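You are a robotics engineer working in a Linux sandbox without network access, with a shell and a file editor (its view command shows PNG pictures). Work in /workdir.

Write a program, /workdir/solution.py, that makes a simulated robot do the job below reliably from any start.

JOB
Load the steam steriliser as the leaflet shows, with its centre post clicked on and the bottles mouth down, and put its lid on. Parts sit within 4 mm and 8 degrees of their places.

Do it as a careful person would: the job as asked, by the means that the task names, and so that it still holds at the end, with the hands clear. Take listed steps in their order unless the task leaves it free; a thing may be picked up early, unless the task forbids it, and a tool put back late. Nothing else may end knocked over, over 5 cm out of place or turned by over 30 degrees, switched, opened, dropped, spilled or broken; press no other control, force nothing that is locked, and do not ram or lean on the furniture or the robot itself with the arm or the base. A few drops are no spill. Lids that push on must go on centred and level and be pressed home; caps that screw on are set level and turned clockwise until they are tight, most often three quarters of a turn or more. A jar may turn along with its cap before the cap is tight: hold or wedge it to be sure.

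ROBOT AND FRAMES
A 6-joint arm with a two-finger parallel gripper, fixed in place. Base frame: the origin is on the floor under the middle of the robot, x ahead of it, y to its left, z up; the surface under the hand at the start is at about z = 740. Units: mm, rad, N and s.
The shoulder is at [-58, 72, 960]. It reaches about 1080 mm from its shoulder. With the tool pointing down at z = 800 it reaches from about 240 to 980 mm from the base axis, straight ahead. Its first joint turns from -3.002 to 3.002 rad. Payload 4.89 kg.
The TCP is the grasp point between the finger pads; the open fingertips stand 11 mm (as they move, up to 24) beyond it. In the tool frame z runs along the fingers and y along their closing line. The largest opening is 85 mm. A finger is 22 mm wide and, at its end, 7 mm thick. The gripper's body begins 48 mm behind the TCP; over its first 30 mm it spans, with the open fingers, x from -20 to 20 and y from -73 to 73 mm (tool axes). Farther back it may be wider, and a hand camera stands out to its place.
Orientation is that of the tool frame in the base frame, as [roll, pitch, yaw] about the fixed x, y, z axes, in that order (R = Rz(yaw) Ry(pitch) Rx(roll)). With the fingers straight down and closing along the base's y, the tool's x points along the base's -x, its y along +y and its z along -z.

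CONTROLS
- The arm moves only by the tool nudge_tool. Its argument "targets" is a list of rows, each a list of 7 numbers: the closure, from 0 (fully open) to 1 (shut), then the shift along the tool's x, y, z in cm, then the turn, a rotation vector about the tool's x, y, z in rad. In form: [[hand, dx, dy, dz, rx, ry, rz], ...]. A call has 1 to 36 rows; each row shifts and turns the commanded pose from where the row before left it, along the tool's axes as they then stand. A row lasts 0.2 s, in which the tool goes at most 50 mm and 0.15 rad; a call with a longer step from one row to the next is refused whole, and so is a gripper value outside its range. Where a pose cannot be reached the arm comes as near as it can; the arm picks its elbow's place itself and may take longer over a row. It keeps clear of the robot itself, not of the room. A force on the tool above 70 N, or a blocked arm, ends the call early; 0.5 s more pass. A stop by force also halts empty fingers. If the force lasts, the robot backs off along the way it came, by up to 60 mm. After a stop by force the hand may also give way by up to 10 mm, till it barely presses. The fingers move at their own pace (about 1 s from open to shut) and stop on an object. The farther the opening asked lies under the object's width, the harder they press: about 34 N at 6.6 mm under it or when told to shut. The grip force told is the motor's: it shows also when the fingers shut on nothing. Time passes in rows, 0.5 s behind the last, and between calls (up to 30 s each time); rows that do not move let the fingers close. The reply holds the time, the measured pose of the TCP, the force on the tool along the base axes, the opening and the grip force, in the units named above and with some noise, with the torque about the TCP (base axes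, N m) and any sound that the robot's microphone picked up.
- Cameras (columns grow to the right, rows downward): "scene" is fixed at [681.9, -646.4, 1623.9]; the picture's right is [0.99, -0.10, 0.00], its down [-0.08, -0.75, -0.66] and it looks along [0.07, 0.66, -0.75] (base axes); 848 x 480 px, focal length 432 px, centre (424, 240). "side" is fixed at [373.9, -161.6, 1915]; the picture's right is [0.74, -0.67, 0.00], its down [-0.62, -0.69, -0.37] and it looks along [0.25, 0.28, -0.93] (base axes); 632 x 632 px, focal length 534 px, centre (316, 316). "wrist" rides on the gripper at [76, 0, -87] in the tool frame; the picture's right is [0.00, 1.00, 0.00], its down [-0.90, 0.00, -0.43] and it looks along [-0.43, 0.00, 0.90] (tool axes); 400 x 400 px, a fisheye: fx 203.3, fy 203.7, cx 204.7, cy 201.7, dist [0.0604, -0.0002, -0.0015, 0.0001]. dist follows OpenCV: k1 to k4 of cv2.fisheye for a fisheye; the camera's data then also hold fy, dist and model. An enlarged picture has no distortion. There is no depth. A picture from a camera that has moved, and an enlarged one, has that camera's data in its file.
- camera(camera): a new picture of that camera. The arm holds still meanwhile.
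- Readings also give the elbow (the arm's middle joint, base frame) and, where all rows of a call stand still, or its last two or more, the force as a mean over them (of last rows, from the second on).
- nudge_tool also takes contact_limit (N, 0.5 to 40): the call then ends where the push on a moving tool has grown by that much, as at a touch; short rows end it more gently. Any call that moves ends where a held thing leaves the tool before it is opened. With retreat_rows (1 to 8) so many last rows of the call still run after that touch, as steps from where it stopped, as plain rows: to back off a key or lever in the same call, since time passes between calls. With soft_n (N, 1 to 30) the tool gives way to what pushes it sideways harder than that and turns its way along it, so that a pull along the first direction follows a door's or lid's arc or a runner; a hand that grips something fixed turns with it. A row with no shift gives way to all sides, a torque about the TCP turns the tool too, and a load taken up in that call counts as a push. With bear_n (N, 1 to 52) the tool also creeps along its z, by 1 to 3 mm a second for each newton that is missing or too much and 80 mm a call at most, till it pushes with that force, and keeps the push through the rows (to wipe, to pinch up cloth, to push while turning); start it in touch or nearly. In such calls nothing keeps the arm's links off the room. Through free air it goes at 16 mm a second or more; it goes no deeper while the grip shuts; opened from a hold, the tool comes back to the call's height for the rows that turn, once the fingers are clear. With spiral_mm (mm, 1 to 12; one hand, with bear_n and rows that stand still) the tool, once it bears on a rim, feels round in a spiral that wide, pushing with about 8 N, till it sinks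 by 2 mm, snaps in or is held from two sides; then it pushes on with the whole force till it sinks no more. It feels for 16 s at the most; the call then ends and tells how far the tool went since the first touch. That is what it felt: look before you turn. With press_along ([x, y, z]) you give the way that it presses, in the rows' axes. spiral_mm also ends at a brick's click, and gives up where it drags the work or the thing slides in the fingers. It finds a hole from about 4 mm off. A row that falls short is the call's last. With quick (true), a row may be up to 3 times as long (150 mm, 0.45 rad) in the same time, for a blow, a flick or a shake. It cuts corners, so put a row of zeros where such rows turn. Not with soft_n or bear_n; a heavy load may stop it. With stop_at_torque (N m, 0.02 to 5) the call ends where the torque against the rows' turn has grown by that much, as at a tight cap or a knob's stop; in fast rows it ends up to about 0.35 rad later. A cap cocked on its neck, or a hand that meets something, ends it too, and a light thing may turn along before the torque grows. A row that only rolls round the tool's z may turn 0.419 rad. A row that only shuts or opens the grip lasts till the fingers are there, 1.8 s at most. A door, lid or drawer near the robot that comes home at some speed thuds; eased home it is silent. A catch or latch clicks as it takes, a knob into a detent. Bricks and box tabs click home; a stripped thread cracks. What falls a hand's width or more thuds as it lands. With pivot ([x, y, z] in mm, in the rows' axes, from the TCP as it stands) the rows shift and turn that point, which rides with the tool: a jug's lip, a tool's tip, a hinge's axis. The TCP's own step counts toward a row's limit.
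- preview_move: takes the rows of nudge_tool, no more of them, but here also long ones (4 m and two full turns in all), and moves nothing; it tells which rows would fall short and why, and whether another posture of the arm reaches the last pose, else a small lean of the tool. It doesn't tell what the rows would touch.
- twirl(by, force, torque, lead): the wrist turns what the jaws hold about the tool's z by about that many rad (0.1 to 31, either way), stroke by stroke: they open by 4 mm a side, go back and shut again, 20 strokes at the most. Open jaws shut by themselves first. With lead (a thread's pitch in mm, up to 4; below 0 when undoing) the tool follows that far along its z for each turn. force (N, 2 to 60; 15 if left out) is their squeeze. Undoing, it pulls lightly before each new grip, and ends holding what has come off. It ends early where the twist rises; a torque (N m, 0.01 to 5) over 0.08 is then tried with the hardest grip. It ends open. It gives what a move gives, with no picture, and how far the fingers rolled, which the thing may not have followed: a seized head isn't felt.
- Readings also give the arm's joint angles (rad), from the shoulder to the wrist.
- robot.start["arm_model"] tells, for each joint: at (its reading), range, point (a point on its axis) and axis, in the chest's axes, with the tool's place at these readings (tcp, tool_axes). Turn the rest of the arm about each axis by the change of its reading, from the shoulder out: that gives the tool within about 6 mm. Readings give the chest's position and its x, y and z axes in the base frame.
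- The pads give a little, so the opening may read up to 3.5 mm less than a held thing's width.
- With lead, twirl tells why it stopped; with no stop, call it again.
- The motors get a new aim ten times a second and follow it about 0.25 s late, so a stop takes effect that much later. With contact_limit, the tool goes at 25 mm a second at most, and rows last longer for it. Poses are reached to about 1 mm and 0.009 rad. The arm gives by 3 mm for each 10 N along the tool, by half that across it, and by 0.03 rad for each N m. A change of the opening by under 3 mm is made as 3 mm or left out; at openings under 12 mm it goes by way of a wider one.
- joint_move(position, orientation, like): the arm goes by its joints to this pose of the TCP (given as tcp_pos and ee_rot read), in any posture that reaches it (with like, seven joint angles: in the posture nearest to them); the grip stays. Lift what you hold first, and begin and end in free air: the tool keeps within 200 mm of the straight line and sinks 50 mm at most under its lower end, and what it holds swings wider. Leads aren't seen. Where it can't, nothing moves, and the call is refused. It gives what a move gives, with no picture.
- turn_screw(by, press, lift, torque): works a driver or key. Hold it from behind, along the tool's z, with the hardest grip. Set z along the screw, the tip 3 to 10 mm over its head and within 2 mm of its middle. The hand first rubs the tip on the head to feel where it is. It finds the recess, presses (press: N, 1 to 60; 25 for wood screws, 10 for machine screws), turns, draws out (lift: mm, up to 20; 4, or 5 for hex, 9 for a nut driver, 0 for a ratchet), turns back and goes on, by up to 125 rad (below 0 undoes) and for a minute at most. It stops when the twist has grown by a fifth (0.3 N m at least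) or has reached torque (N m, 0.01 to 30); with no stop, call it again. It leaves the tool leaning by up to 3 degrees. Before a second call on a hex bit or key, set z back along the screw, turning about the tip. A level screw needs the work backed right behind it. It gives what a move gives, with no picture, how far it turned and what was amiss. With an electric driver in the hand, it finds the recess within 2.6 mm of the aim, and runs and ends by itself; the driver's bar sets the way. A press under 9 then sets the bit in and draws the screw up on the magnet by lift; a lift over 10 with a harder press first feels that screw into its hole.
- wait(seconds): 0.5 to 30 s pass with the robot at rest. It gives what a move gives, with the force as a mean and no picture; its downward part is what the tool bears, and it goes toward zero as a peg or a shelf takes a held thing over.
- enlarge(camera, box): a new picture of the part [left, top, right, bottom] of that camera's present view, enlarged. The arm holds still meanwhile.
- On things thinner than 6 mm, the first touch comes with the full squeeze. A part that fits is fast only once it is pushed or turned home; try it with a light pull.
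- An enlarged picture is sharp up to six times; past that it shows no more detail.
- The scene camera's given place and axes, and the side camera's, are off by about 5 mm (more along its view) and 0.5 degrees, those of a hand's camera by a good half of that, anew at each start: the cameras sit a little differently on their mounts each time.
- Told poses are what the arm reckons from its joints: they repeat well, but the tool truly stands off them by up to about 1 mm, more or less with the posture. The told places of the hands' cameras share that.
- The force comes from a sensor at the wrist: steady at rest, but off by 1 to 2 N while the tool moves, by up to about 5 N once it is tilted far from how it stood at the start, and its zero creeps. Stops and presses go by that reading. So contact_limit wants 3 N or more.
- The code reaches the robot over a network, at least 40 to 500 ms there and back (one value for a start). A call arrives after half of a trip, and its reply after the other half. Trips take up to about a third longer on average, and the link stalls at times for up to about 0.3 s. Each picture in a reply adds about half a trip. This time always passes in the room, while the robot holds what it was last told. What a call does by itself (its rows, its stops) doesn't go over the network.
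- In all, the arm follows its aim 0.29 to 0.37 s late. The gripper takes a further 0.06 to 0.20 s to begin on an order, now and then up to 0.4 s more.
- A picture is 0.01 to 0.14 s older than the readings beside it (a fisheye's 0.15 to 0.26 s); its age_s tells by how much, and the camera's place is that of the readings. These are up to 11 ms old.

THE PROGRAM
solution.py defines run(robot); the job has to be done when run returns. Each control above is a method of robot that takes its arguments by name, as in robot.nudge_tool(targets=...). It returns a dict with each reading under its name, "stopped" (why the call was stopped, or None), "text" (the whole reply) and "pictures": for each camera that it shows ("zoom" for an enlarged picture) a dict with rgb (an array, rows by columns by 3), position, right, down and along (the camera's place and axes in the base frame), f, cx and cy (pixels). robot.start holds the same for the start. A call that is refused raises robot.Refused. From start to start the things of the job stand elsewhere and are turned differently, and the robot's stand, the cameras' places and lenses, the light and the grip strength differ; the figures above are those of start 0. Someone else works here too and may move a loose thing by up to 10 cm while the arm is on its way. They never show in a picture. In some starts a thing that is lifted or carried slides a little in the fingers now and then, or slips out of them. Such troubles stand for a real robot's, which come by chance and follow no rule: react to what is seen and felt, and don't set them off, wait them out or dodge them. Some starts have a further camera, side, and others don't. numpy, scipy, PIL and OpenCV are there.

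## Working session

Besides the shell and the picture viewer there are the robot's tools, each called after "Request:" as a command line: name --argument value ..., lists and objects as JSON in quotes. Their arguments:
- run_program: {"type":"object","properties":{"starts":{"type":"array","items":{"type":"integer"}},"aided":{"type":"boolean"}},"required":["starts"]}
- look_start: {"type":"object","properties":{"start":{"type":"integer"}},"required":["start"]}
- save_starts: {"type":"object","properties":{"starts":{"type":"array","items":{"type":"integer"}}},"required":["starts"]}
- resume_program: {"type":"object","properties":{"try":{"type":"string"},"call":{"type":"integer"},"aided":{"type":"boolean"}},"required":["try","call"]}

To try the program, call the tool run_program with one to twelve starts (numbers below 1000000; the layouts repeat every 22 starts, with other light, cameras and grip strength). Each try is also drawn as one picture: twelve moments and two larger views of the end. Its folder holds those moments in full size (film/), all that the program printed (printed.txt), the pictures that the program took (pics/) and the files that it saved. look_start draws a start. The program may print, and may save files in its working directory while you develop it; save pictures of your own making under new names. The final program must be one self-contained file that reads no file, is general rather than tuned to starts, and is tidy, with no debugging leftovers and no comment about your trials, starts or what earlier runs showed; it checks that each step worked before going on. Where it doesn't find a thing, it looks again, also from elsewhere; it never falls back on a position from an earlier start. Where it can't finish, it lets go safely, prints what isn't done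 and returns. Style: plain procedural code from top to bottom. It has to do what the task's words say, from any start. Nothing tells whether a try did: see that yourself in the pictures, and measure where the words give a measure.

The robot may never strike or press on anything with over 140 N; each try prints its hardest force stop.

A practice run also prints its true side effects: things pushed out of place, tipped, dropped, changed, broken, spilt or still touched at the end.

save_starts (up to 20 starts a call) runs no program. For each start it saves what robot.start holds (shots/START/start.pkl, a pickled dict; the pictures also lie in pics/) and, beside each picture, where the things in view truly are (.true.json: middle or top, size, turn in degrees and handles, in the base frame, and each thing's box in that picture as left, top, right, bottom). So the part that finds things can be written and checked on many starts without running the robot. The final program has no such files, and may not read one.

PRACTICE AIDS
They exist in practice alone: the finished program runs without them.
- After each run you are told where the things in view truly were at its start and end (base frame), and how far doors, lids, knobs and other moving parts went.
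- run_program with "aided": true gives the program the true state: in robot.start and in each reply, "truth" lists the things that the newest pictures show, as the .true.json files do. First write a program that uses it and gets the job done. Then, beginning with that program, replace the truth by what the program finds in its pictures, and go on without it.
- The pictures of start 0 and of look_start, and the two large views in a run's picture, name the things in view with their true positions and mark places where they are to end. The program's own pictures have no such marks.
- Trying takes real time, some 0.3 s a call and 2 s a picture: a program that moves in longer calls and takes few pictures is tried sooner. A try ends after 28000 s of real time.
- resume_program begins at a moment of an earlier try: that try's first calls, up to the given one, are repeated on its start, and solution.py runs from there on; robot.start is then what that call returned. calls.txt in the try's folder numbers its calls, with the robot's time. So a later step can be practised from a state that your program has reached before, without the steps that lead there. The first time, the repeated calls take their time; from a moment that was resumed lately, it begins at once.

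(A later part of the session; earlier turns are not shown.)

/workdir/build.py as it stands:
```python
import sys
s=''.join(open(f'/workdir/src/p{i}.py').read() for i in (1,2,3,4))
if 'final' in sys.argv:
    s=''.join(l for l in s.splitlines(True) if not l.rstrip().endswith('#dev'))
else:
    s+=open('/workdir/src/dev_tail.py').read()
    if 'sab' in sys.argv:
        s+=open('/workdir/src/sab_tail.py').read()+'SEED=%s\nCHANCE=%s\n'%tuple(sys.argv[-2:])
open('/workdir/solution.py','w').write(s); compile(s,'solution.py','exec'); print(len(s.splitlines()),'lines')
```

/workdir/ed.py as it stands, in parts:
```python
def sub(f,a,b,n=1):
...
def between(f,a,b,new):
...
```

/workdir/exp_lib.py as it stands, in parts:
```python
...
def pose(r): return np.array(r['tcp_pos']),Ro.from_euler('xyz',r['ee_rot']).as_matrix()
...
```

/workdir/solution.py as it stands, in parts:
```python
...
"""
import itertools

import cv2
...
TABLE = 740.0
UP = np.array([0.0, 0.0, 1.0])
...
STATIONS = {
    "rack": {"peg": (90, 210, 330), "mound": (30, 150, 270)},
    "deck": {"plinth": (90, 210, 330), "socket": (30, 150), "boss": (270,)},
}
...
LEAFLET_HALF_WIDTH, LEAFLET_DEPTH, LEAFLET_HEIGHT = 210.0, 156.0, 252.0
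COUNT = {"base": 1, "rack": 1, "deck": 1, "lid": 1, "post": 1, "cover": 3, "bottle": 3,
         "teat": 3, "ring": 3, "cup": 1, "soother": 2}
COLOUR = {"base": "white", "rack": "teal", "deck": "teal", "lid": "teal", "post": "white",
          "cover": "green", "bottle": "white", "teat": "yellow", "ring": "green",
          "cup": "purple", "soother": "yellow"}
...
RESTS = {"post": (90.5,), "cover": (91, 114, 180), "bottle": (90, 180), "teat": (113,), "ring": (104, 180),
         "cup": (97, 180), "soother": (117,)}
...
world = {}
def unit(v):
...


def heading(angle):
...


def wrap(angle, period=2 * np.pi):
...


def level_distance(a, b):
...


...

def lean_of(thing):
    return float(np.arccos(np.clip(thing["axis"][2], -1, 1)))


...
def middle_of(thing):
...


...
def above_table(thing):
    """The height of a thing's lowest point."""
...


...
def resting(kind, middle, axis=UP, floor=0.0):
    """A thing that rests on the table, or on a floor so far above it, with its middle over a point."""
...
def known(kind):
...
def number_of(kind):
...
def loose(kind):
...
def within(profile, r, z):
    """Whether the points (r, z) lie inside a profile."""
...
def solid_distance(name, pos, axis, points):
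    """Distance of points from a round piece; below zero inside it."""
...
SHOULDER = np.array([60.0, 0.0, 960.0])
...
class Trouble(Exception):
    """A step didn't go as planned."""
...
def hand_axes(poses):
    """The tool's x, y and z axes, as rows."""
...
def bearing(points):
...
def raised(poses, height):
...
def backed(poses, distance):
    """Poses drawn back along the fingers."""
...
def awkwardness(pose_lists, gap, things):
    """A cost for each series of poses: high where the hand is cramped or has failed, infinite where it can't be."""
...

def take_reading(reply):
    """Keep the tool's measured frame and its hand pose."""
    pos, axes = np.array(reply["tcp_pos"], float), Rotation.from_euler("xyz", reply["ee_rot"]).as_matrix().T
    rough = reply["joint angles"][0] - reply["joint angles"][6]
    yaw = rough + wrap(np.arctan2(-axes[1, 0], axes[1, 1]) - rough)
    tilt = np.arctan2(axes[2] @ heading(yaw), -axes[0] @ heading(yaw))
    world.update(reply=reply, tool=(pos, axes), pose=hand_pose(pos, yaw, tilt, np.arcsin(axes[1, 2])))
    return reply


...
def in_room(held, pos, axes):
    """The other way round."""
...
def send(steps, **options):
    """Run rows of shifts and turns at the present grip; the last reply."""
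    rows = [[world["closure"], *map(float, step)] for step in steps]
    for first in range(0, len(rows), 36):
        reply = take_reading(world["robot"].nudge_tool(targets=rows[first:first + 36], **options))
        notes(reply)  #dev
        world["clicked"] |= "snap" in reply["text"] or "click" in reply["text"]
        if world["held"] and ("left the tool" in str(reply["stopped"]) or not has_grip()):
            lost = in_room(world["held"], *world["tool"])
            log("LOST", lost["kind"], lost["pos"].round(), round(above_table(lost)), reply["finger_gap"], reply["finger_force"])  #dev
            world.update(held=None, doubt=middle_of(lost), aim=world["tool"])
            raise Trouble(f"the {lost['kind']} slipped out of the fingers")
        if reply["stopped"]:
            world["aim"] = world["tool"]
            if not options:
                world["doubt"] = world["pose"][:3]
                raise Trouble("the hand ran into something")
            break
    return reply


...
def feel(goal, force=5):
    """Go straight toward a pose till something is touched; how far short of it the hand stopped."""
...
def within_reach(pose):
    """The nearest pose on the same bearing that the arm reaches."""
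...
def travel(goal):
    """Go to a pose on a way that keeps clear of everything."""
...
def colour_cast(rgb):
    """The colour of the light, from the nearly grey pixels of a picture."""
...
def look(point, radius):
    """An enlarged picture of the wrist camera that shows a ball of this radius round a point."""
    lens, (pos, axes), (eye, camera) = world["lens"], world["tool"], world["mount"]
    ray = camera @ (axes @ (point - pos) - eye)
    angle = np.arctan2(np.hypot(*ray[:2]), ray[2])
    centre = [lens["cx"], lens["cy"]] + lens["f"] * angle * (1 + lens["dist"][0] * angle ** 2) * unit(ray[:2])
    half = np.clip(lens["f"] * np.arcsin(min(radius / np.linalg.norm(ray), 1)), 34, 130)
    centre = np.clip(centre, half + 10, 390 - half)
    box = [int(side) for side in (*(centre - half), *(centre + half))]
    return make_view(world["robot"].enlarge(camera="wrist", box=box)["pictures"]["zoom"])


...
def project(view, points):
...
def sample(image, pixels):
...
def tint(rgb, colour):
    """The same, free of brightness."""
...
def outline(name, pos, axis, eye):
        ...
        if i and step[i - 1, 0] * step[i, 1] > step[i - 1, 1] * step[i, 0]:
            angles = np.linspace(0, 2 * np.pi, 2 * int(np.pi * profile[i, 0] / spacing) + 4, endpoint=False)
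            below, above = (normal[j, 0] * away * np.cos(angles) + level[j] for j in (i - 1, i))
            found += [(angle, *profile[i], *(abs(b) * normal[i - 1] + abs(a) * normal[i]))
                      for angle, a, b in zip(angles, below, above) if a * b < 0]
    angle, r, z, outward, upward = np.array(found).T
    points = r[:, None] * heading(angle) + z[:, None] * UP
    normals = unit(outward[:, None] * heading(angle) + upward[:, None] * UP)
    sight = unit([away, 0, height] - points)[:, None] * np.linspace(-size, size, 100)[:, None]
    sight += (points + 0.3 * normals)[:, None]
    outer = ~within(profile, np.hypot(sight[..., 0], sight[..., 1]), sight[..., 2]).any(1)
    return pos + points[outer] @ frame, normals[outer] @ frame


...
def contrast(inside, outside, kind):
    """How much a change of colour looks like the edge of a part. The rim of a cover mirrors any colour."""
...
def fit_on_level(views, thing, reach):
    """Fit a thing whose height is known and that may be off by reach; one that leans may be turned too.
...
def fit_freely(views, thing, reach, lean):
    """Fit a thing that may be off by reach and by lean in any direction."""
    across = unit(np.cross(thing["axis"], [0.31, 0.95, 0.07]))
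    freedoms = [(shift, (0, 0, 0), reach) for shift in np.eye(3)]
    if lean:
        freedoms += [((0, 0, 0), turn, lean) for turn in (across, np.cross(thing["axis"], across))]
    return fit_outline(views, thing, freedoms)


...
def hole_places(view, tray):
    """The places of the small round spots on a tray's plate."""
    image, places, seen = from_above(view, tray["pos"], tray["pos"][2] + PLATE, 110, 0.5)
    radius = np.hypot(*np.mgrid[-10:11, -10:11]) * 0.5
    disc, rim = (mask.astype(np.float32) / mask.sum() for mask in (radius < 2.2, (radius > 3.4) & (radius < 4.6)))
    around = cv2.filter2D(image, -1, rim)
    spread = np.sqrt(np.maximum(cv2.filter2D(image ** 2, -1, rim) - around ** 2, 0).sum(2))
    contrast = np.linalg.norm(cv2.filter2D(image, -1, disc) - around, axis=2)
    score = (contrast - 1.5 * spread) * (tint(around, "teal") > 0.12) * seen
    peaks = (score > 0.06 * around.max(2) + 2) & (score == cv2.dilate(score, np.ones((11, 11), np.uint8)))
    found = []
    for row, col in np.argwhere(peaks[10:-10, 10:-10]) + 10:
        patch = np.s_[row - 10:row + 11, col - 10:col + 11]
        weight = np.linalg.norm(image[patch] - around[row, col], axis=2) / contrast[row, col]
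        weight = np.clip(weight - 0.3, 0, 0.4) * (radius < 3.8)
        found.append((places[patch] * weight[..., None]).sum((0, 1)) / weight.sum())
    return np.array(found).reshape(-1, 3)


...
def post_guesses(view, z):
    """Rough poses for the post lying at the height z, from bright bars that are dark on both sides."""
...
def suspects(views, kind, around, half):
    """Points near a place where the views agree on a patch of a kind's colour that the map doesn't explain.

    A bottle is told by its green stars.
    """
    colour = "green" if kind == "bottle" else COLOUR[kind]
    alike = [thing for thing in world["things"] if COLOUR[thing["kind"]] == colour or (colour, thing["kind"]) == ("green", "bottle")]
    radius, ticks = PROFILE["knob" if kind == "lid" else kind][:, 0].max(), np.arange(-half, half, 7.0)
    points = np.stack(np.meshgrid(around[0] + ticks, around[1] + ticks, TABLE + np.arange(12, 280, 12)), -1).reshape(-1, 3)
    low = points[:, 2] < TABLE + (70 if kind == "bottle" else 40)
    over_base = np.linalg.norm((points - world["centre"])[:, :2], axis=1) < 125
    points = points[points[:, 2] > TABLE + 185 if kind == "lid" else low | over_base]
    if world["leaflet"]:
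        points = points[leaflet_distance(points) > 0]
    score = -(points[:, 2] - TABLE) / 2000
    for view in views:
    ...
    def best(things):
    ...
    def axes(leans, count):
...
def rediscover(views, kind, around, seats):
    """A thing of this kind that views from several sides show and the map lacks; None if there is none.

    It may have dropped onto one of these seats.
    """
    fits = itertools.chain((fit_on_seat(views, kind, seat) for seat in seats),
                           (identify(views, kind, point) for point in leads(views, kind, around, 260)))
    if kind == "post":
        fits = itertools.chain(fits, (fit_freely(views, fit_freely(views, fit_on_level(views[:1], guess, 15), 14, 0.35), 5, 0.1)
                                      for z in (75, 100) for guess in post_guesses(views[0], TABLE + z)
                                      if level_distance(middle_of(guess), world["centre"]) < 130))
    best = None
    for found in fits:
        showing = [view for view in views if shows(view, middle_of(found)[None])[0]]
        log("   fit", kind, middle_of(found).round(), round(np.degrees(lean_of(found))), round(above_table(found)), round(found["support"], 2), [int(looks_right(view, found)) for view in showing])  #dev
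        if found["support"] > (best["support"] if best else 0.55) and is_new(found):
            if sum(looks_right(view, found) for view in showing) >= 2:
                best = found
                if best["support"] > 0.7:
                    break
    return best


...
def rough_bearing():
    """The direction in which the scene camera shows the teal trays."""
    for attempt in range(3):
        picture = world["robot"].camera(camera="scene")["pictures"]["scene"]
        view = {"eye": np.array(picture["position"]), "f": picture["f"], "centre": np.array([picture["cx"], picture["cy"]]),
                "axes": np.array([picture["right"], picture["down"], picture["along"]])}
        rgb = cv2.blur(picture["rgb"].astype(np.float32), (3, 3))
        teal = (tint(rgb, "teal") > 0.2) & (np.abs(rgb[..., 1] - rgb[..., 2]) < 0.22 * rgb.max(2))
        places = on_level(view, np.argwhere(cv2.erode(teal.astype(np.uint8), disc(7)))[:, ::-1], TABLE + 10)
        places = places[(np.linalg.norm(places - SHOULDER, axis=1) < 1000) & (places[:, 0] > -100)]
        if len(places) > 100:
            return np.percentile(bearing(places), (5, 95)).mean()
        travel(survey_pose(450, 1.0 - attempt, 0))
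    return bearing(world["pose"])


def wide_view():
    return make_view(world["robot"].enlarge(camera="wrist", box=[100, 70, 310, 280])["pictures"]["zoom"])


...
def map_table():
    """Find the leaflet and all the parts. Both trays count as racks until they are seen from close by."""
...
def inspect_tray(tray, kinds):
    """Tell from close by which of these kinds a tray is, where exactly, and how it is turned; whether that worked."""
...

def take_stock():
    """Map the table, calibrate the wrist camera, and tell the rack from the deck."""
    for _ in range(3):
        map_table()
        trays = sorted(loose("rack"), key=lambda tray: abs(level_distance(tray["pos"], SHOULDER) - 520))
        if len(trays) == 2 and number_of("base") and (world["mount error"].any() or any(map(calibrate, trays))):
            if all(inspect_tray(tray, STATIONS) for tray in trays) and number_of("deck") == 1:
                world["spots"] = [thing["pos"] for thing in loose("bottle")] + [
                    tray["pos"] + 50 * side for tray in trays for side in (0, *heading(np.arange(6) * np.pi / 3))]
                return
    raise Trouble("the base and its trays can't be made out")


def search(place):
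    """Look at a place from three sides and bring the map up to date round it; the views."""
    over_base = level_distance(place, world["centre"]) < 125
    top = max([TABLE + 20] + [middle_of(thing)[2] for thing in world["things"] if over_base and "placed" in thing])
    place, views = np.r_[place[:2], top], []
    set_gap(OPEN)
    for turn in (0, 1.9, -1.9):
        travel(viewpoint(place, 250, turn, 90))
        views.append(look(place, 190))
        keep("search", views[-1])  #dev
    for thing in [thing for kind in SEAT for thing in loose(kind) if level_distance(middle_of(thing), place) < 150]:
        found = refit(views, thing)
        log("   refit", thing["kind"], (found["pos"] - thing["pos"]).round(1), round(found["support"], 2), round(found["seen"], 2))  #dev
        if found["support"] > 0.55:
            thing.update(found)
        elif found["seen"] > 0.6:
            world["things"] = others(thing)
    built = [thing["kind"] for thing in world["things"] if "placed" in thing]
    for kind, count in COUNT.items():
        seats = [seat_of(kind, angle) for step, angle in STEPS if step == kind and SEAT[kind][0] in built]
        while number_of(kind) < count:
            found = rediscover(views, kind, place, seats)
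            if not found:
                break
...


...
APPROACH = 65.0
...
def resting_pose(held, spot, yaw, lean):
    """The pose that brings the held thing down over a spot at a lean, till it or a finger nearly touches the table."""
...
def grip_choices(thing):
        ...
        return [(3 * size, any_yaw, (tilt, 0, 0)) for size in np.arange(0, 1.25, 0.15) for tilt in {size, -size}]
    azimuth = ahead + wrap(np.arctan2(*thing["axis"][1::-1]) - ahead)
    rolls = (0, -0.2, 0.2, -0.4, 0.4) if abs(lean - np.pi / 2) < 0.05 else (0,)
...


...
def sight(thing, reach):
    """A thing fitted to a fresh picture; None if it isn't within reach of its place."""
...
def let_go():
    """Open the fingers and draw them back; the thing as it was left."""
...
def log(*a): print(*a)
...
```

```bash
cd /workdir; sed -n 351,693p src/p4.py; cat src/dev_tail.py
```

```text
def any_pinch(thing):
    """The roomiest way to pinch a thing at all, however it lies: the pose and the opening; None if there is none."""
    points, best = surface_points(thing) - middle_of(thing), (np.inf, None)
    for yaw in bearing(thing["pos"]) + np.radians(np.arange(-180, 181, 15)):
        gap = min(np.ptp(points @ heading(yaw + np.pi / 2)) + 8, OPEN)
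        poses = np.array([hand_pose(middle_of(thing), yaw, tilt) for tilt in np.arange(-0.9, 1, 0.15)])
        poses = backed(poses, fingertip(gap) - 5)
        corners = poses[:, 2] - np.abs(hand_axes(poses)[:, ::2, 2]) @ [FINGER_HALF_WIDTH, fingertip(gap - 25)]
        poses[:, 2] += np.maximum(TABLE + above_table(thing) + 2.5 - corners, 0)
        cost = awkwardness([poses, backed(poses, 30), backed(poses, APPROACH), raised(poses, 30)], gap, world["things"])
        cost += np.abs(poses[:, 4]) + gap / 30
        if cost.min() < best[0]:
            best = (cost.min(), (poses[cost.argmin()], gap))
    return best[1]


def best_shove(thing):
    """Where shut fingers start and end to push a thing along the table into the open; None if they can't."""
    middle, rest = middle_of(thing), others(thing)
    around = bearing(middle) + np.radians(np.arange(-180, 180, 10))
    angle, back, turn, tilt = np.array(list(itertools.product(
        around, (40, 55, 70, 100), np.arange(-2, 3) * np.pi / 2, (0, -0.4, 0.4)))).T
    step = np.c_[heading(angle), np.zeros((len(angle), 3))]
    starts = np.c_[np.tile(np.r_[middle[:2], TABLE + 10], (len(angle), 1)), angle + turn, tilt, 0 * tilt]
    starts = backed(starts - back[:, None] * step, fingertip(0))
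    ends = starts + 70 * step
    gains = np.array([room_at(middle + way * step[:, :3], rest) for way in (20, 40, 60)]) - room_at(middle[None], rest)
    cost = awkwardness([starts, backed(starts, 30), backed(starts, APPROACH)], 0, world["things"])
    cost += awkwardness([(starts + ends) / 2, ends], 0, rest)
    cost += back / 30 + np.abs(tilt) - gains[-1] / 10 + np.clip(-gains, 0, None).sum(0) / 2
    return (starts[cost.argmin()], ends[cost.argmin()]) if np.isfinite(cost.min()) and above_table(thing) < 10 else None


# ---------------------------------------------------------------- picking up and setting down

def sight(thing, reach):
    """A thing fitted to a fresh picture; None if it isn't within reach of its place."""
    view = look(middle_of(thing), size_of(thing) + 2 * reach + 5)
    if "yaw" in thing:
        found = fit_holes(view, thing, reach)
        keep("sight", view, found)  #dev
        return found
    found = fit_on_level([view], thing, reach)
    keep("sight", view, found)  #dev
    log("  sight", thing["kind"], (found["pos"] - thing["pos"]).round(1), round(found["support"], 2), round(found["seen"], 2))  #dev
    return found if found["support"] > 0.55 and found["seen"] > 0.3 else None


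def pick_up(thing, grip, just_seen):
    kind, width = thing["kind"], hold_of(thing)[1]
    set_gap(width + MARGIN)
    travel(backed(grip_pose(thing, *grip), APPROACH))
    found = sight(thing, 8) or just_seen and thing
    if not found:
        world.update(things=others(thing), doubt=middle_of(thing))
        raise Trouble(f"the {kind} isn't where it was")
    turn = wrap(np.arctan2(*found["axis"][1::-1]) - np.arctan2(*thing["axis"][1::-1])) if abs(thing["axis"][2]) < 0.98 else 0
    thing.update(found)
    check(thing)  #dev
    pose = grip_pose(thing, grip[0] + turn, *grip[1:])
    shift(backed(pose, APPROACH - 15))
    gripped = feel(pose) < 2.5
    if gripped:
        shift(pose)
        gripped = width - 10 < set_gap(width - (8 if kind in THIN else 20)) < width + 4 and has_grip()
    log("  gripped", kind, gripped, world["reply"]["finger_gap"], world["reply"]["finger_force"], (world["pose"] - pose)[:3].round(1))  #dev
    if not gripped:
        world["failures"].append(pose)
        world["doubt"] = middle_of(thing)
        set_gap(width + MARGIN)
        shift(backed(pose, APPROACH))
        raise Trouble(f"the fingers didn't get hold of the {kind}")
    world.update(held=as_held(thing, *world["tool"]), things=others(thing), clicked=False)
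    shift(raised(pose, 30 if above_table(thing) < 20 else SEAT[kind][2]), 6)


def let_go():
    """Open the fingers and draw them back; the thing as it was left."""
    thing = in_room(world["held"], *world["tool"])
    world.update(held=None, things=world["things"] + [thing])
    set_gap(thing["width"] + 10)
    shift(backed(world["pose"], APPROACH), 8)
    return thing


def lay_down(pose):
    """Lower the held thing onto the table at a pose; the thing as it was left."""
    if pose is None:
        raise Trouble(f"there is no room to put the {world['held']['kind']} down")
    log("  aside", pose.round(2), round(np.degrees(lean_of(in_room(world["held"], pose[:3], hand_axes(pose))))))  #dev
    travel(raised(pose, 25))
    feel(raised(pose, -2))
    return let_go()


def put_aside():
    """Put the held thing down at a roomy place on the table."""
    thing = lay_down(best_rest(world["held"], world["things"])[1])
    thing.update(resting(thing["kind"], middle_of(thing), thing["axis"] if lean_of(thing) > 1.5 else UP))


def shove(thing):
    """Push a thing that lies too cramped for any grip a little way into the open."""
    way = best_shove(thing)
    log("  shove", way and np.round(way, 2).tolist())  #dev
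    if way is None:
        raise Trouble(f"the fingers have no room round the {thing['kind']}")
    start, end = way
    set_gap(0)
    travel(backed(start, APPROACH))
    world["failures"].append(start)
    if feel(start) < 3:
        feel(end, 8)
        shift(start)
    shift(backed(start, APPROACH))


def fetch_out(thing, pose, gap):
    """Pinch a thing that lies too cramped for a proper grip, and lay it down as it is where there is room."""
    log("  pinch", pose.round(2), gap)  #dev
    set_gap(gap)
    travel(backed(pose, APPROACH))
    feel(pose)
    world["failures"].append(pose)
    if set_gap(0) < 6:
        set_gap(gap)
        shift(backed(pose, APPROACH))
        raise Trouble(f"the fingers didn't get hold of the {thing['kind']}")
    held = {**in_tool(thing, *world["tool"]), "width": world["reply"]["finger_gap"], "pick-ups": 1}
    world.update(held=held, things=others(thing))
    shift(raised(pose, 30), 6)
    ways = [(hand_pose(np.r_[spot[:2], pose[2] - above_table(thing)], bearing(spot) + turn, pose[4]), cost)
            for spot, turn, cost in roomy_spots(spread(thing), world["things"])]
    poses = np.array([pose] + [way for way, _ in ways])
    cost = awkwardness([poses, raised(poses, 25), backed(poses, APPROACH)], gap, world["things"])
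    world["doubt"] = middle_of(lay_down(poses[np.argmin(cost + np.r_[100, [more for _, more in ways]])]))


def press(force, depth):
    """Push down up to a force, by so much at most or till something clicks, and ease off; the push reached."""
    start, rest, down = world["pose"][2], send([[0] * 6] * 3)["mean force"][2], world["tool"][1] @ -UP
    for _ in range(30):
        push = send([[*0.2 * down, 0, 0, 0]] + [[0] * 6] * 3)["mean force"][2] - rest
        log("   press", round(world["pose"][2] - start, 1), round(push, 1))  #dev
        if world["clicked"] or push > force or start - world["pose"][2] > depth:
            break
    send([[*-max(push, 0) / 25 * down, 0, 0, 0]] + [[0] * 6] * 2)
    world["aim"] = world["tool"]
    return push


def feel_round(radius):
    """Bear down lightly and circle till the held thing sinks; if it doesn't, go back."""
    start = world["pose"]
    reply = send([[0] * 6] * 3, bear_n=10, spiral_mm=radius, press_along=list(world["tool"][1] @ -UP))
    log("  spiral", reply["stopped"], reply["force"])  #dev
    if world["pose"][2] > start[2] - 3:
        follow(straight(world["pose"], start, 2))


def set_down(angle, again):
    """Lower the held thing onto its seat by touch, let go, and look at it.

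    It touches a little early if it is squeezed oval or has slid in the fingers, but also if it has
    caught on an edge, or if the rack has met the rim of a base that has been moved.
    """
    kind = world["held"]["kind"]
    carrier, lift = known(SEAT[kind][0]), SEAT[kind][2]
    yaw = best_seating(world["held"], seat_of(kind, angle), world["things"])[1][3]
    travel(raised(seating_pose(world["held"], seat_of(kind, angle), yaw), lift))
    if "yaw" in carrier and kind != "deck":
        view = look(carrier["pos"], 110)
        found = fit_holes(view, carrier, 8)
        keep("carrier", view, found)  #dev
        log("  carrier", found and ((found["pos"] - carrier["pos"]).round(1), round(wrap(found["yaw"] - carrier["yaw"]), 3), len(found["holes"][0])))  #dev
        carrier.update(found or {})
    seat = seat_of(kind, angle)
    pose = seating_pose(world["held"], seat, yaw)
    shift(raised(pose, lift - 6))
    feel(raised(pose, -5))
    log("  short", (world["pose"] - pose).round(2))  #dev
    if world["pose"][2] - pose[2] > (15 if kind in PRESSED else 3.5 if again else 8):
        feel_round(7 if kind == "post" else 4)
        log("  short", (world["pose"] - pose).round(2))  #dev
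    if kind in PRESSED:
        world["clicked"] &= kind == "post"
        press(20, world["pose"][2] - pose[2] + 4)
    high = world["pose"][2] - pose[2]
    if high > (7 if kind == "rack" else 18):
        world["failures"].append(pose)
        shift(raised(pose, lift))
        raise Trouble(f"the {kind} doesn't go down onto its place")
    thing = let_go()
    thing.update(pos=np.r_[thing["pos"][:2], seat[2]], axis=UP)
    if kind == "post":
        thing["pos"] = seat
        return
    found = sight(thing, 5)
    thing.update(found or {})
    log("  placed", kind, round(high, 1), (thing["pos"] - seat).round(1))  #dev
    check(thing)  #dev
    if not found or abs(high) > 3.5 or not is_seated(thing, seat):
        world["doubt"] = middle_of(thing)


def is_seated(thing, seat):
    if thing["kind"] in STATIONS and "yaw" not in thing:
        return False
    if thing["kind"] == "deck" and abs(wrap(thing["yaw"] - known("rack")["yaw"], 2 * np.pi / 3)) > 0.055:
        return False
    return level_distance(thing["pos"], seat) < 3.5 and abs(thing["pos"][2] - seat[2]) < 4 and lean_of(thing) < UPRIGHT


def latch(post):
    """Press on the post's tip, unless it has clicked on already; whether it is home."""
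    if world["clicked"]:
        return True
    set_gap(0)
    top = hand_pose(post["pos"] + (PROFILE["post"][-1, 1] + fingertip(0)) * UP, bearing(post["pos"]))
    travel(raised(top, 30))
    feel(raised(top, -5))
    push = press(40, world["pose"][2] - top[2] + 6)
    home = world["clicked"] or (push > 40 and abs(world["pose"][2] - top[2]) < 3)
    shift(raised(top, 30))
    return home


def inspect_base():
    base = known("base")
    travel(viewpoint(base["pos"] + 76 * heading(bearing(base["pos"])), 260))
    found = sight(base, 8)
    if not found:
        world.update(things=others(base), doubt=base["pos"])
        raise Trouble("the base isn't where it was")
    base.update(found)
    world["centre"] = base["pos"]
    check(base)  #dev


def move_part(kind, angle, just_seen):
    """Take a loose part of a kind to its seat, or else to a place on the table from which that can be done.

    One that lies amiss on the steriliser goes first, otherwise the handiest. A rack that hides the base is put aside.
    """
    amiss = [thing for thing in loose(kind) if level_distance(middle_of(thing), world["centre"]) < 108
             or kind == "rack" and above_table(thing) + 100 * lean_of(thing) > 20]
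    things = amiss or loose(kind)
    ready = [thing for thing in things
             if kind == "post" or lean_of(thing) < UPRIGHT and (kind not in STATIONS or "yaw" in thing)]
    if kind == "rack" and amiss:
        ready = []
    elif kind == "rack":
        inspect_base()
    seat = seat_of(kind, angle)
    cost, grip, thing = min([(*best_grip(thing, seat), thing) for thing in ready], key=lambda plan: plan[0],
                            default=(np.inf, None, None))
    direct = grip is not None and (kind != "post" or cost < 3 or "pick-ups" in thing)
    if not direct:
        cost, grip, thing = min([(*best_grip(thing, None), thing) for thing in things], key=lambda plan: plan[0])
    log(kind, angle, "direct" if direct else "aside", round(cost, 1), grip is not None and np.round(grip, 2), world["reply"]["t"])  #dev
    if grip is None:
        world["doubt"], pinch = middle_of(thing), any_pinch(thing)
        if pinch:
            fetch_out(thing, *pinch)
        else:
            shove(thing)
        return
    pick_up(thing, grip, just_seen)
    if direct:
        set_down(angle, bool(amiss))
    else:
        put_aside()


def load(kind, angle):
    """Get a part of this kind onto its seat, mending what goes wrong on the way."""
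    for _ in range(12):
        try:
            if world["held"]:
                put_aside()
            unsure = world["doubt"] is not None or not loose(kind)
            if unsure:
                find_again(kind)
            if not loose(kind) or not number_of("base"):
                break
            for thing in loose(kind):
                if kind in STATIONS and (unsure or "yaw" not in thing) and lean_of(thing) < UPRIGHT:
                    inspect_tray(thing, [kind])
                if is_seated(thing, seat_of(kind, angle)):
                    if kind == "post" and not latch(thing):
                        world.update(things=others(thing), doubt=middle_of(thing))
                        raise Trouble("the post didn't click on")
                    thing["placed"] = known("base")["placed"] = True
                    return
            move_part(kind, angle, unsure)
        except Trouble as trouble:
            print(f"{trouble}; trying again")
    raise Trouble(f"the {kind} can't be " + ("got onto its place" if loose(kind) else "found"))


def withdraw():
    """Put down what is still held, and take the hand clear."""
    try:
        if world["held"]:
            put_aside()
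        travel(within_reach(raised(world["pose"], 60)))
    except Trouble as trouble:
        print(trouble)
        if world["held"]:
            feel(raised(world["pose"], -above_table(in_room(world["held"], *world["tool"]))))
            let_go()


STEPS = ([("rack", None), ("post", None)] + [("cover", angle) for angle in STATIONS["rack"]["mound"]]
         + [("bottle", angle) for angle in STATIONS["rack"]["peg"]] + [("deck", None)]
         + [(kind, angle) for kind in ("teat", "ring") for angle in STATIONS["deck"]["plinth"]]
         + [("cup", angle) for angle in STATIONS["deck"]["boss"]]
         + [("soother", angle) for angle in STATIONS["deck"]["socket"]] + [("lid", None)])


def begin(robot):
    lens = robot.start["pictures"]["wrist"]
    world.update({"robot": robot, "lens": lens, "cast": colour_cast(lens["rgb"]), "mount error": np.zeros(6), "closure": 0.0,
                  "held": None, "things": [], "leaflet": None, "doubt": None, "clicked": False, "failures": []})
    take_reading(robot.start)
    pos, axes = world["aim"] = world["tool"]
    world["mount"] = axes @ (lens["position"] - pos), np.array([lens["right"], lens["down"], lens["along"]]) @ axes.T


def run(robot):
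    begin(robot)
    steps = list(STEPS)
    try:
        take_stock()
        while steps:
            load(*steps[0])
            steps.pop(0)
        print("The steriliser is loaded and its lid is on.")
    except Trouble as trouble:
        print(f"Giving up: {trouble}. Not done:", ", ".join(kind for kind, _ in steps))
    withdraw()


import pickle, traceback, time
KEPT = []
TRUTH = {}
def log(*a): print(*a)
def notes(r):
    usual = ("t:", "tcp_pos", "ee_rot", "force:", "mean force", "moment", "finger_", "joint angles", "elbow", "joints allow", "chest")
    extra = [l for l in r["text"].splitlines() if not l.startswith(usual)]
    extra = [l.split("; the commanded")[0] for l in extra if "as much as was asked" not in l]
    if extra: print("  NOTE", r["t"], "; ".join(extra)[:160])
def keep(tag, view, thing=None):
    v = {**view, "rgb": cv2.imencode(".png", view["rgb"].round().astype(np.uint8))[1]}
    strip = lambda t: t and {k: x for k, x in t.items() if k != "view"}
    KEPT.append({"tag": tag, "view": v, "thing": strip(thing), "t": world["reply"]["t"], "tool": world["tool"], "gap": world["reply"]["finger_gap"],
                 "held": strip(world["held"]), "things": [strip(t) for t in world["things"]], "truth": TRUTH.get("now"), "leaflet": world["leaflet"], "step": TRUTH.get("step")})
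def check(thing):
    t = TRUTH.get("now")
    if not t: return
    c = thing["pos"] + thing["axis"] * max(PROFILE[n][:, 1].max() for n, _ in solids({**thing, **({"yaw": 0} if thing["kind"] in STATIONS else {})})) / 2
    m = [x for x in t if x["name"].split()[-1] == thing["kind"]]
    if m:
        x = min(m, key=lambda x: np.linalg.norm(np.array(x["centre"]) - c))
        print("  truth-err", thing["kind"], (c - x["centre"]).round(1), x.get("size"))
class Spy:
    def __init__(self, robot): self.r, self.start, self.Refused = robot, robot.start, robot.Refused
    def __getattr__(self, name):
        def call(**k):
            out = getattr(self.r, name)(**k)
            if "pictures" in out and out["pictures"] and "truth" in out:
                t = out["truth"]; TRUTH["now"] = t["things"] if isinstance(t, dict) else t
            return out
        return call
_run = run
def run(robot):
    np.set_printoptions(suppress=True, linewidth=200)
    import builtins, io
    buf = io.StringIO(); real = builtins.print
    globals()["print"] = lambda *a, **k: real(*a, file=buf)
    try:
        _run(Spy(robot))
    except Exception:
        print("CRASH", traceback.format_exc())
    finally:
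        print("cpu", round(time.process_time()), "t", world["reply"]["t"])
        pickle.dump(KEPT, open("kept.pkl", "wb"))
        open("log.txt", "w").write(buf.getvalue())
        real("\n".join(l[:150] for l in buf.getvalue().splitlines() if l.startswith(("The", "Giving", "CRASH", "cpu")))[-500:])
```

```bash
cd /workdir; cp -r src src_bak4; cat ed.py; python3 build.py final; awk 'length>120{print FILENAME": "FNR": "length}' solution.py | wc -l; awk 'length>120' solution.py; python3 -m pyflakes solution.py 2>&1 | head
```

```text
def sub(f,a,b,n=1):
    s=open(f).read(); assert a in s,(f,a); open(f,'w').write(s.replace(a,b) if n==0 else s.replace(a,b,n))
def between(f,a,b,new):
    s=open(f).read(); i=s.index(a); j=s.index(b,i) if b else len(s); open(f,'w').write(s[:i]+new+s[j:])
p1,p2,p3,p4=(f'/workdir/src/p{i}.py' for i in (1,2,3,4))
1762 lines
20
        centres, radii, wanted = np.r_[centres, points], np.r_[radii, [0] * len(points)], np.r_[wanted, [15] * len(points)]
            flow = (project(view, points + 1e-3 * (shifts[:, None] + np.cross(turns[:, None], points - pivot))) - pixels) * 1e3
                rows.append(np.c_[strength > max(0.03 * light, 0.12 * strong), np.clip(strength / (0.6 * strong + 1e-6), 0, 1),
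                return {**thing, "pos": pos, "axis": axis, "support": (sharp * (np.abs(offset) < 1)).mean(), "seen": max(seen)}
    return {**tray, "pos": np.array([centre.real, centre.imag, tray["pos"][2]]), "yaw": np.angle(factor), "holes": (index, pixels)}
        offsets = (along.reshape(-1, 1) * heading(angle) + across.reshape(-1, 1) * heading(angle + np.pi / 2))[:, :2] / 3
    rim = [width * across] + [side * LEAFLET_HALF_WIDTH * across + np.linspace(15, 100, 4)[:, None] * slope for side in (-1, 1)]
            thing["weight"] = (thing["support"] - 0.5) ** 2 * thing["seen"] * 500 / np.linalg.norm(thing["pos"] - view["eye"])
    alike = [thing for thing in world["things"] if COLOUR[thing["kind"]] == colour or (colour, thing["kind"]) == ("green", "bottle")]
    points = np.stack(np.meshgrid(around[0] + ticks, around[1] + ticks, TABLE + np.arange(12, 280, 12)), -1).reshape(-1, 3)
    found = best(fit_on_level(views, resting(kind, point, axis, floor), 18) for axis in axes((0, *RESTS.get(kind, ())), 14))
        fits = itertools.chain(fits, (fit_freely(views, fit_freely(views, fit_on_level(views[:1], guess, 15), 14, 0.35), 5, 0.1)
        view = {"eye": np.array(picture["position"]), "f": picture["f"], "centre": np.array([picture["cx"], picture["cy"]]),
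                    if number_of(sought) < COUNT[sought] and all(level_distance(point, place) > 50 for place in searched):
            poses = raised(np.array([resting_pose(held, spot, bearing(spot) + turn, lean) for spot, turn, _ in ways]), height)
            cost = awkwardness([poses, raised(poses, 25), backed(poses, 30), backed(poses, APPROACH)], held["width"] + 10, things)
    return (solid_distance(thing["kind"], thing["pos"], thing["axis"], pose[:3] + centres @ hand_axes(pose)) - radii).min() > -2
    """The grip that is roomiest here and at the seat, or without one on the table: cost, and yaw, tilt, roll, offset."""
    turn = wrap(np.arctan2(*found["axis"][1::-1]) - np.arctan2(*thing["axis"][1::-1])) if abs(thing["axis"][2]) < 0.98 else 0
    world.update({"robot": robot, "lens": lens, "cast": colour_cast(lens["rgb"]), "mount error": np.zeros(6), "closure": 0.0,
python3.13: No module named pyflakes
```

```bash
cd /workdir; cat > tmp/tidy.py <<'EOF'
import sys; sys.path.insert(0,'/workdir')
from ed import *
sub(p1,'import itertools\n','import contextlib\nimport itertools\n')
sub(p1,'''def lean_of(thing):''','''def azimuth_of(thing):
    return np.arctan2(thing["axis"][1], thing["axis"][0])


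def lean_of(thing):''')
# --- p2
sub(p2,'''        centres, radii, wanted = np.r_[centres, points], np.r_[radii, [0] * len(points)], np.r_[wanted, [15] * len(points)]
''','''        centres = np.r_[centres, points]
        radii, wanted = np.r_[radii, [0] * len(points)], np.r_[wanted, [15] * len(points)]
''')
sub(p2,'''def take_reading(reply):''','''def command(control, **arguments):
    """The reply of one of the robot's controls."""
    try:
        return getattr(world["robot"], control)(**arguments)
    except world["robot"].Refused as refusal:
        world["aim"] = world["tool"]
        raise Trouble(f"the robot refused a call: {refusal}") from refusal


def take_reading(reply):''')
sub(p2,'world["robot"].nudge_tool(targets=','command("nudge_tool", targets=')
# --- p3
sub(p3,'world["robot"].enlarge(camera="wrist", box=box)','command("enlarge", camera="wrist", box=box)')
sub(p3,'''            flow = (project(view, points + 1e-3 * (shifts[:, None] + np.cross(turns[:, None], points - pivot))) - pixels) * 1e3
''','''            motion = shifts[:, None] + np.cross(turns[:, None], points - pivot)
            flow = (project(view, points + 1e-3 * motion) - pixels) * 1e3
''')
sub(p3,'''                rows.append(np.c_[strength > max(0.03 * light, 0.12 * strong), np.clip(strength / (0.6 * strong + 1e-6), 0, 1),
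                                  offset / fine, (flow * outward).sum(2).T / fine])
''','''                sharp = strength > max(0.03 * light, 0.12 * strong)
                trust = np.clip(strength / (0.6 * strong + 1e-6), 0, 1)
                rows.append(np.c_[sharp, trust, offset / fine, (flow * outward).sum(2).T / fine])
''')
sub(p3,'''                return {**thing, "pos": pos, "axis": axis, "support": (sharp * (np.abs(offset) < 1)).mean(), "seen": max(seen)}
''','''                support = (sharp * (np.abs(offset) < 1)).mean()
                return {**thing, "pos": pos, "axis": axis, "support": support, "seen": max(seen)}
''')
sub(p3,'''    freedoms = [(shift, (0, 0, 0), reach) for shift in np.eye(3)]''','''    freedoms = [(way, (0, 0, 0), reach) for way in np.eye(3)]''')
between(p3,'''    disc, rim = (mask.astype''','''    peaks = ''','''    core, rim = (mask.astype(np.float32) / mask.sum() for mask in (radius < 2.2, (radius > 3.4) & (radius < 4.6)))
    around = cv2.filter2D(image, -1, rim)
    scatter = np.sqrt(np.maximum(cv2.filter2D(image ** 2, -1, rim) - around ** 2, 0).sum(2))
    depth = np.linalg.norm(cv2.filter2D(image, -1, core) - around, axis=2)
    score = (depth - 1.5 * scatter) * (tint(around, "teal") > 0.12) * seen
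''')
sub(p3,'axis=2) / contrast[row, col]','axis=2) / depth[row, col]')
sub(p3,'''    return {**tray, "pos": np.array([centre.real, centre.imag, tray["pos"][2]]), "yaw": np.angle(factor), "holes": (index, pixels)}
''','''    pos = np.array([centre.real, centre.imag, tray["pos"][2]])
    return {**tray, "pos": pos, "yaw": np.angle(factor), "holes": (index, pixels)}
''')
sub(p3,'''        offsets = (along.reshape(-1, 1) * heading(angle) + across.reshape(-1, 1) * heading(angle + np.pi / 2))[:, :2] / 3
        values = sample(grey, np.c_[cols, rows][None] + offsets[:, None]).reshape(3, 7, -1)
''','''        offsets = along.reshape(-1, 1) * heading(angle) + across.reshape(-1, 1) * heading(angle + np.pi / 2)
        values = sample(grey, np.c_[cols, rows][None] + offsets[:, None, :2] / 3).reshape(3, 7, -1)
''')
sub(p3,'''    rim = [width * across] + [side * LEAFLET_HALF_WIDTH * across + np.linspace(15, 100, 4)[:, None] * slope for side in (-1, 1)]
''','''    edge = np.linspace(15, 100, 4)[:, None] * slope
    rim = [width * across] + [side * LEAFLET_HALF_WIDTH * across + edge for side in (-1, 1)]
''')
sub(p3,'''            thing["weight"] = (thing["support"] - 0.5) ** 2 * thing["seen"] * 500 / np.linalg.norm(thing["pos"] - view["eye"])
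''','''            nearness = 500 / np.linalg.norm(thing["pos"] - view["eye"])
            thing["weight"] = (thing["support"] - 0.5) ** 2 * thing["seen"] * nearness
''')
sub(p3,'''    colour = "green" if kind == "bottle" else COLOUR[kind]
    alike = [thing for thing in world["things"] if COLOUR[thing["kind"]] == colour or (colour, thing["kind"]) == ("green", "bottle")]
''','''    colours = {**COLOUR, "bottle": "green"}
    colour = colours[kind]
    alike = [thing for thing in world["things"] if colours[thing["kind"]] == colour]
''')
sub(p3,'''    points = np.stack(np.meshgrid(around[0] + ticks, around[1] + ticks, TABLE + np.arange(12, 280, 12)), -1).reshape(-1, 3)
''','''    heights = TABLE + np.arange(12, 280, 12)
    points = np.stack(np.meshgrid(around[0] + ticks, around[1] + ticks, heights), -1).reshape(-1, 3)
''')
sub(p3,'''    found = best(fit_on_level(views, resting(kind, point, axis, floor), 18) for axis in axes((0, *RESTS.get(kind, ())), 14))
''','''    found = best(fit_on_level(views, resting(kind, point, axis, floor), 18)
                 for axis in axes((0, *RESTS.get(kind, ())), 14))
''')
between(p3,'''        fits = itertools.chain(fits, (fit_freely(views, fit_freely''','''    best = None''','''        rough = (fit_on_level(views[:1], guess, 15) for z in (75, 100) for guess in post_guesses(views[0], TABLE + z)
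                 if level_distance(middle_of(guess), world["centre"]) < 130)
        fits = itertools.chain(fits, (fit_freely(views, fit_freely(views, post, 14, 0.35), 5, 0.1) for post in rough))
''')
# --- p4
sub(p4,'world["robot"].camera(camera="scene")','command("camera", camera="scene")')
sub(p4,'world["robot"].enlarge(camera="wrist", box=[100','command("enlarge", camera="wrist", box=[100')
sub(p4,'''        view = {"eye": np.array(picture["position"]), "f": picture["f"], "centre": np.array([picture["cx"], picture["cy"]]),
                "axes": np.array([picture["right"], picture["down"], picture["along"]])}
''','''        view = {"eye": np.array(picture["position"]), "centre": np.array([picture["cx"], picture["cy"]]),
                "axes": np.array([picture["right"], picture["down"], picture["along"]]), "f": picture["f"]}
''')
sub(p4,'''                    if number_of(sought) < COUNT[sought] and all(level_distance(point, place) > 50 for place in searched):
''','''                    fresh = all(level_distance(point, place) > 50 for place in searched)
                    if fresh and number_of(sought) < COUNT[sought]:
''')
sub(p4,'''            poses = raised(np.array([resting_pose(held, spot, bearing(spot) + turn, lean) for spot, turn, _ in ways]), height)
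            cost = awkwardness([poses, raised(poses, 25), backed(poses, 30), backed(poses, APPROACH)], held["width"] + 10, things)
''','''            poses = np.array([resting_pose(held, spot, bearing(spot) + turn, lean) for spot, turn, _ in ways])
            poses = raised(poses, height)
            stops = [poses, raised(poses, 25), backed(poses, 30), backed(poses, APPROACH)]
            cost = awkwardness(stops, held["width"] + 10, things)
''')
sub(p4,'''    return (solid_distance(thing["kind"], thing["pos"], thing["axis"], pose[:3] + centres @ hand_axes(pose)) - radii).min() > -2
''','''    distances = solid_distance(thing["kind"], thing["pos"], thing["axis"], pose[:3] + centres @ hand_axes(pose))
    return (distances - radii).min() > -2
''')
sub(p4,'''"""The grip that is roomiest here and at the seat, or without one on the table: cost, and yaw, tilt, roll, offset."""''',
'''"""The grip that is roomiest here and at the seat, or without one on the table.

    Returns its cost, and its yaw, tilt, roll and offset.
    """''')
sub(p4,'''wrap(np.arctan2(*thing["axis"][1::-1]) - ahead)''','''wrap(azimuth_of(thing) - ahead)''')
sub(p4,'''wrap(np.arctan2(*found["axis"][1::-1]) - np.arctan2(*thing["axis"][1::-1]))''','''wrap(azimuth_of(found) - azimuth_of(thing))''')
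sub(p4,'''    reply = send([[0] * 6] * 3, bear_n=10, spiral_mm=radius, press_along=list(world["tool"][1] @ -UP))
    log("  spiral", reply["stopped"], reply["force"])  #dev
''','''    send([[0] * 6] * 3, bear_n=10, spiral_mm=radius, press_along=list(world["tool"][1] @ -UP))
    log("  spiral", world["reply"]["stopped"], world["reply"]["force"])  #dev
''')
between(p4,'def take_stock():','def search(place):','''def trays_made_out():
    """Calibrate the wrist camera on a tray, and tell the rack from the deck; whether that worked."""
    trays = sorted(loose("rack"), key=lambda tray: abs(level_distance(tray["pos"], SHOULDER) - 520))
    return (len(trays) == 2 and (world["mount error"].any() or any(map(calibrate, trays)))
            and all(inspect_tray(tray, STATIONS) for tray in trays) and number_of("deck") == 1)


def take_stock():
    """Map the table, and note the places that the bottles and trays will leave free."""
    for _ in range(3):
        try:
            map_table()
            if number_of("base") and trays_made_out():
                sides = (0, *heading(np.arange(6) * np.pi / 3))
                world["spots"] = [thing["pos"] for thing in loose("bottle")]
                world["spots"] += [known(kind)["pos"] + 50 * side for kind in STATIONS for side in sides]
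                return
        except Trouble as trouble:
            print(f"{trouble}; trying again")
    raise Trouble("the base and its trays can't be made out")


''')
between(p4,'def withdraw():','STEPS = ','''def put_below():
    """Lower the held thing straight down till it touches something, and let go."""
    feel(raised(world["pose"], -above_table(in_room(world["held"], *world["tool"]))))
    let_go()


def withdraw():
    """Put down what is still held, and take the hand clear."""
    for release in (put_aside, put_below):
        with contextlib.suppress(Trouble):
            if world["held"]:
                release()
    with contextlib.suppress(Trouble):
        travel(within_reach(raised(world["pose"], 60)))


''')
between(p4,'    world.update({"robot": robot','    take_reading(robot.start)','''    world.update({"robot": robot, "lens": lens, "cast": colour_cast(lens["rgb"]), "mount error": np.zeros(6),
                  "closure": 0.0, "held": None, "clicked": False, "things": [], "leaflet": None, "doubt": None,
                  "failures": []})
''')
sub(p4,'''        print(f"Giving up: {trouble}. Not done:", ", ".join(kind for kind, _ in steps))
    withdraw()''','''        print(f"Giving up: {trouble}. Not done:", ", ".join(kind for kind, _ in steps))
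    finally:
        withdraw()''')
EOF
python3 tmp/tidy.py && python3 build.py final && awk 'length>120' solution.py
cat > tmp/lint.py <<'EOF'
import ast,builtins,symtable
src=open('/workdir/solution.py').read(); t=ast.parse(src)
top=set()
for n in t.body:
    if isinstance(n,(ast.FunctionDef,ast.ClassDef)): top.add(n.name)
    elif isinstance(n,ast.Assign):
        for x in n.targets:
            top|={y.id for y in ast.walk(x) if isinstance(y,ast.Name)}
    elif isinstance(n,(ast.Import,ast.ImportFrom)): top|={(a.asname or a.name) for a in n.names}
loads={n.id for n in ast.walk(t) if isinstance(n,ast.Name) and isinstance(n.ctx,ast.Load)}
print('unused top',top-loads)
for f in t.body:
    if isinstance(f,ast.FunctionDef):
        st={n.id for n in ast.walk(f) if isinstance(n,ast.Name) and isinstance(n.ctx,ast.Store)}|{a.arg for g in ast.walk(f) if isinstance(g,(ast.FunctionDef,ast.Lambda)) for a in g.args.args+([g.args.kwarg] if g.args.kwarg else [])}|{g.name for g in ast.walk(f) if isinstance(g,(ast.FunctionDef,ast.ExceptHandler)) and g is not f}
        ld={n.id for n in ast.walk(f) if isinstance(n,ast.Name) and isinstance(n.ctx,ast.Load)}
        if st-ld-{'_'}: print(f.name,'unused',st-ld-{'_'})
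        if st&top: print(f.name,'shadows',st&top)
        und=ld-st-top-set(dir(builtins))
        if und: print(f.name,'undefined',und)
EOF
python3 tmp/lint.py
```

```text
1807 lines
unused top {'run'}
outline shadows {'sight'}
```

```bash
cd /workdir; python3 - <<'EOF'
from ed import *
sub(p3,'''    sight = unit([away, 0, height] - points)[:, None] * np.linspace(-size, size, 100)[:, None]
    sight += (points + 0.3 * normals)[:, None]
    outer = ~within(profile, np.hypot(sight[..., 0], sight[..., 1]), sight[..., 2]).any(1)''','''    rays = unit([away, 0, height] - points)[:, None] * np.linspace(-size, size, 100)[:, None]
    rays += (points + 0.3 * normals)[:, None]
    outer = ~within(profile, np.hypot(rays[..., 0], rays[..., 1]), rays[..., 2]).any(1)''')
EOF
python3 build.py final; python3 tmp/lint.py; grep -n -i -E "dev|log\(|keep\(|check\(|truth|open\(" solution.py
```

```text
1807 lines
unused top {'run'}
854:    image = np.log(view["rgb"].mean(2) + 10)
912:    grey = np.log(shade(image, "white") + 10)
974:    greys = [np.log(cv2.dilate(shade(view["rgb"], "white"), disc(3)) + 10) for view in views]
```

Request:
run_program --starts '[1000,1001]'

```text
start 1000: the program ran to its end; ended at 1237 s after 446 calls; force stops 0; side effects: none; picture: runs/022_start1000/film.png
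truly, at the start (base frame, mm): steriliser base middle [594.0, 99.0, 772.0], turned -45.0 degrees; bottle rack middle [307.0, 244.0, 763.0], turned 137.0 degrees; teat deck middle [701.0, -164.0, 756.0], turned -135.0 degrees; steriliser lid middle [1085.0, -25.0, 845.0], turned 28.0 degrees; washed bottle middle [571.0, 339.0, 793.0], turned 138.0 degrees; washed cover middle [190.0, 479.0, 764.0], turned -150.0 degrees; washed teat middle [365.0, 107.0, 758.0], turned -3.0 degrees; washed ring middle [786.0, -389.0, 750.0], turned -24.0 degrees; washed bottle middle [446.0, 433.0, 793.0], turned -179.0 degrees; washed cover middle [527.0, 615.0, 764.0], turned 43.0 degrees; washed teat middle [440.0, -29.0, 758.0], turned 157.0 degrees; washed ring middle [877.0, -220.0, 750.0], turned 13.0 degrees; washed bottle middle [313.0, 487.0, 793.0], turned -136.0 degrees; washed cover middle [524.0, 483.0, 764.0], turned -114.0 degrees; washed teat middle [530.0, -74.0, 758.0], turned 26.0 degrees; washed ring middle [793.0, 22.0, 750.0], turned 58.0 degrees
truly, at the end (base frame, mm): steriliser base middle [594.0, 99.0, 772.0], turned -45.0 degrees; bottle rack middle [594.0, 100.0, 813.0], turned 106.0 degrees; teat deck middle [593.0, 100.0, 922.0], turned -133.0 degrees; steriliser lid middle [593.0, 100.0, 897.0], turned 41.0 degrees; washed bottle middle [533.0, 84.0, 847.0], turned 114.0 degrees; washed cover middle [578.0, 41.0, 818.0], turned -152.0 degrees; washed teat middle [535.0, 83.0, 944.0], turned -9.0 degrees; washed ring middle [606.0, 159.0, 922.0], turned 66.0 degrees; washed bottle middle [636.0, 58.0, 847.0], turned 131.0 degrees; washed cover middle [548.0, 144.0, 818.0], turned -55.0 degrees; washed teat middle [606.0, 160.0, 944.0], turned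 -177.0 degrees; washed ring middle [637.0, 58.0, 922.0], turned -3.0 degrees; washed bottle middle [609.0, 160.0, 847.0], turned -162.0 degrees; washed cover middle [650.0, 117.0, 818.0], turned 6.0 degrees; washed teat middle [638.0, 58.0, 944.0], turned 43.0 degrees; washed ring middle [534.0, 83.0, 922.0], turned 67.0 degrees
The steriliser is loaded and its lid is on.

start 1001: the program ran to its end; ended at 1156 s after 408 calls; force stops 0; side effects: none; picture: runs/022_start1001/film.png
truly, at the start (base frame, mm): steriliser base middle [692.0, 103.0, 772.0], turned -45.0 degrees; bottle rack middle [450.0, 210.0, 763.0], turned -141.0 degrees; teat deck middle [788.0, -139.0, 756.0], turned -54.0 degrees; steriliser lid middle [1111.0, -15.0, 845.0], turned 92.0 degrees; washed bottle middle [517.0, 356.0, 793.0], turned 134.0 degrees; washed cover middle [298.0, 430.0, 764.0], turned -76.0 degrees; washed teat middle [575.0, -117.0, 758.0], turned -127.0 degrees; washed ring middle [860.0, -361.0, 750.0], turned -157.0 degrees; washed bottle middle [635.0, 502.0, 793.0], turned 145.0 degrees; washed cover middle [247.0, 257.0, 764.0], turned 15.0 degrees; washed teat middle [554.0, 20.0, 758.0], turned 82.0 degrees; washed ring middle [970.0, -208.0, 750.0], turned 112.0 degrees; washed bottle middle [469.0, 493.0, 793.0], turned -123.0 degrees; washed cover middle [609.0, 274.0, 764.0], turned 169.0 degrees; washed teat middle [615.0, -32.0, 758.0], turned -65.0 degrees; washed ring middle [745.0, 288.0, 750.0], turned 27.0 degrees
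truly, at the end (base frame, mm): steriliser base middle [692.0, 103.0, 772.0], turned -45.0 degrees; bottle rack middle [692.0, 105.0, 813.0], turned -145.0 degrees; teat deck middle [692.0, 105.0, 922.0], turned -29.0 degrees; steriliser lid middle [693.0, 103.0, 897.0], turned 103.0 degrees; washed bottle middle [725.0, 55.0, 847.0], turned 87.0 degrees; washed cover middle [755.0, 110.0, 818.0], turned 57.0 degrees; washed teat middle [632.0, 104.0, 944.0], turned -106.0 degrees; washed ring middle [722.0, 158.0, 922.0], turned -117.0 degrees; washed bottle middle [630.0, 100.0, 847.0], turned 114.0 degrees; washed cover middle [666.0, 50.0, 818.0], turned 131.0 degrees; washed teat middle [722.0, 158.0, 944.0], turned 86.0 degrees; washed ring middle [724.0, 52.0, 922.0], turned 100.0 degrees; washed bottle middle [718.0, 160.0, 847.0], turned -159.0 degrees; washed cover middle [658.0, 155.0, 818.0], turned 89.0 degrees; washed teat middle [724.0, 52.0, 944.0], turned -74.0 degrees; washed ring middle [632.0, 103.0, 922.0], turned 90.0 degrees
the fingers didn't get hold of the ring; trying again
The steriliser is loaded and its lid is on.
```

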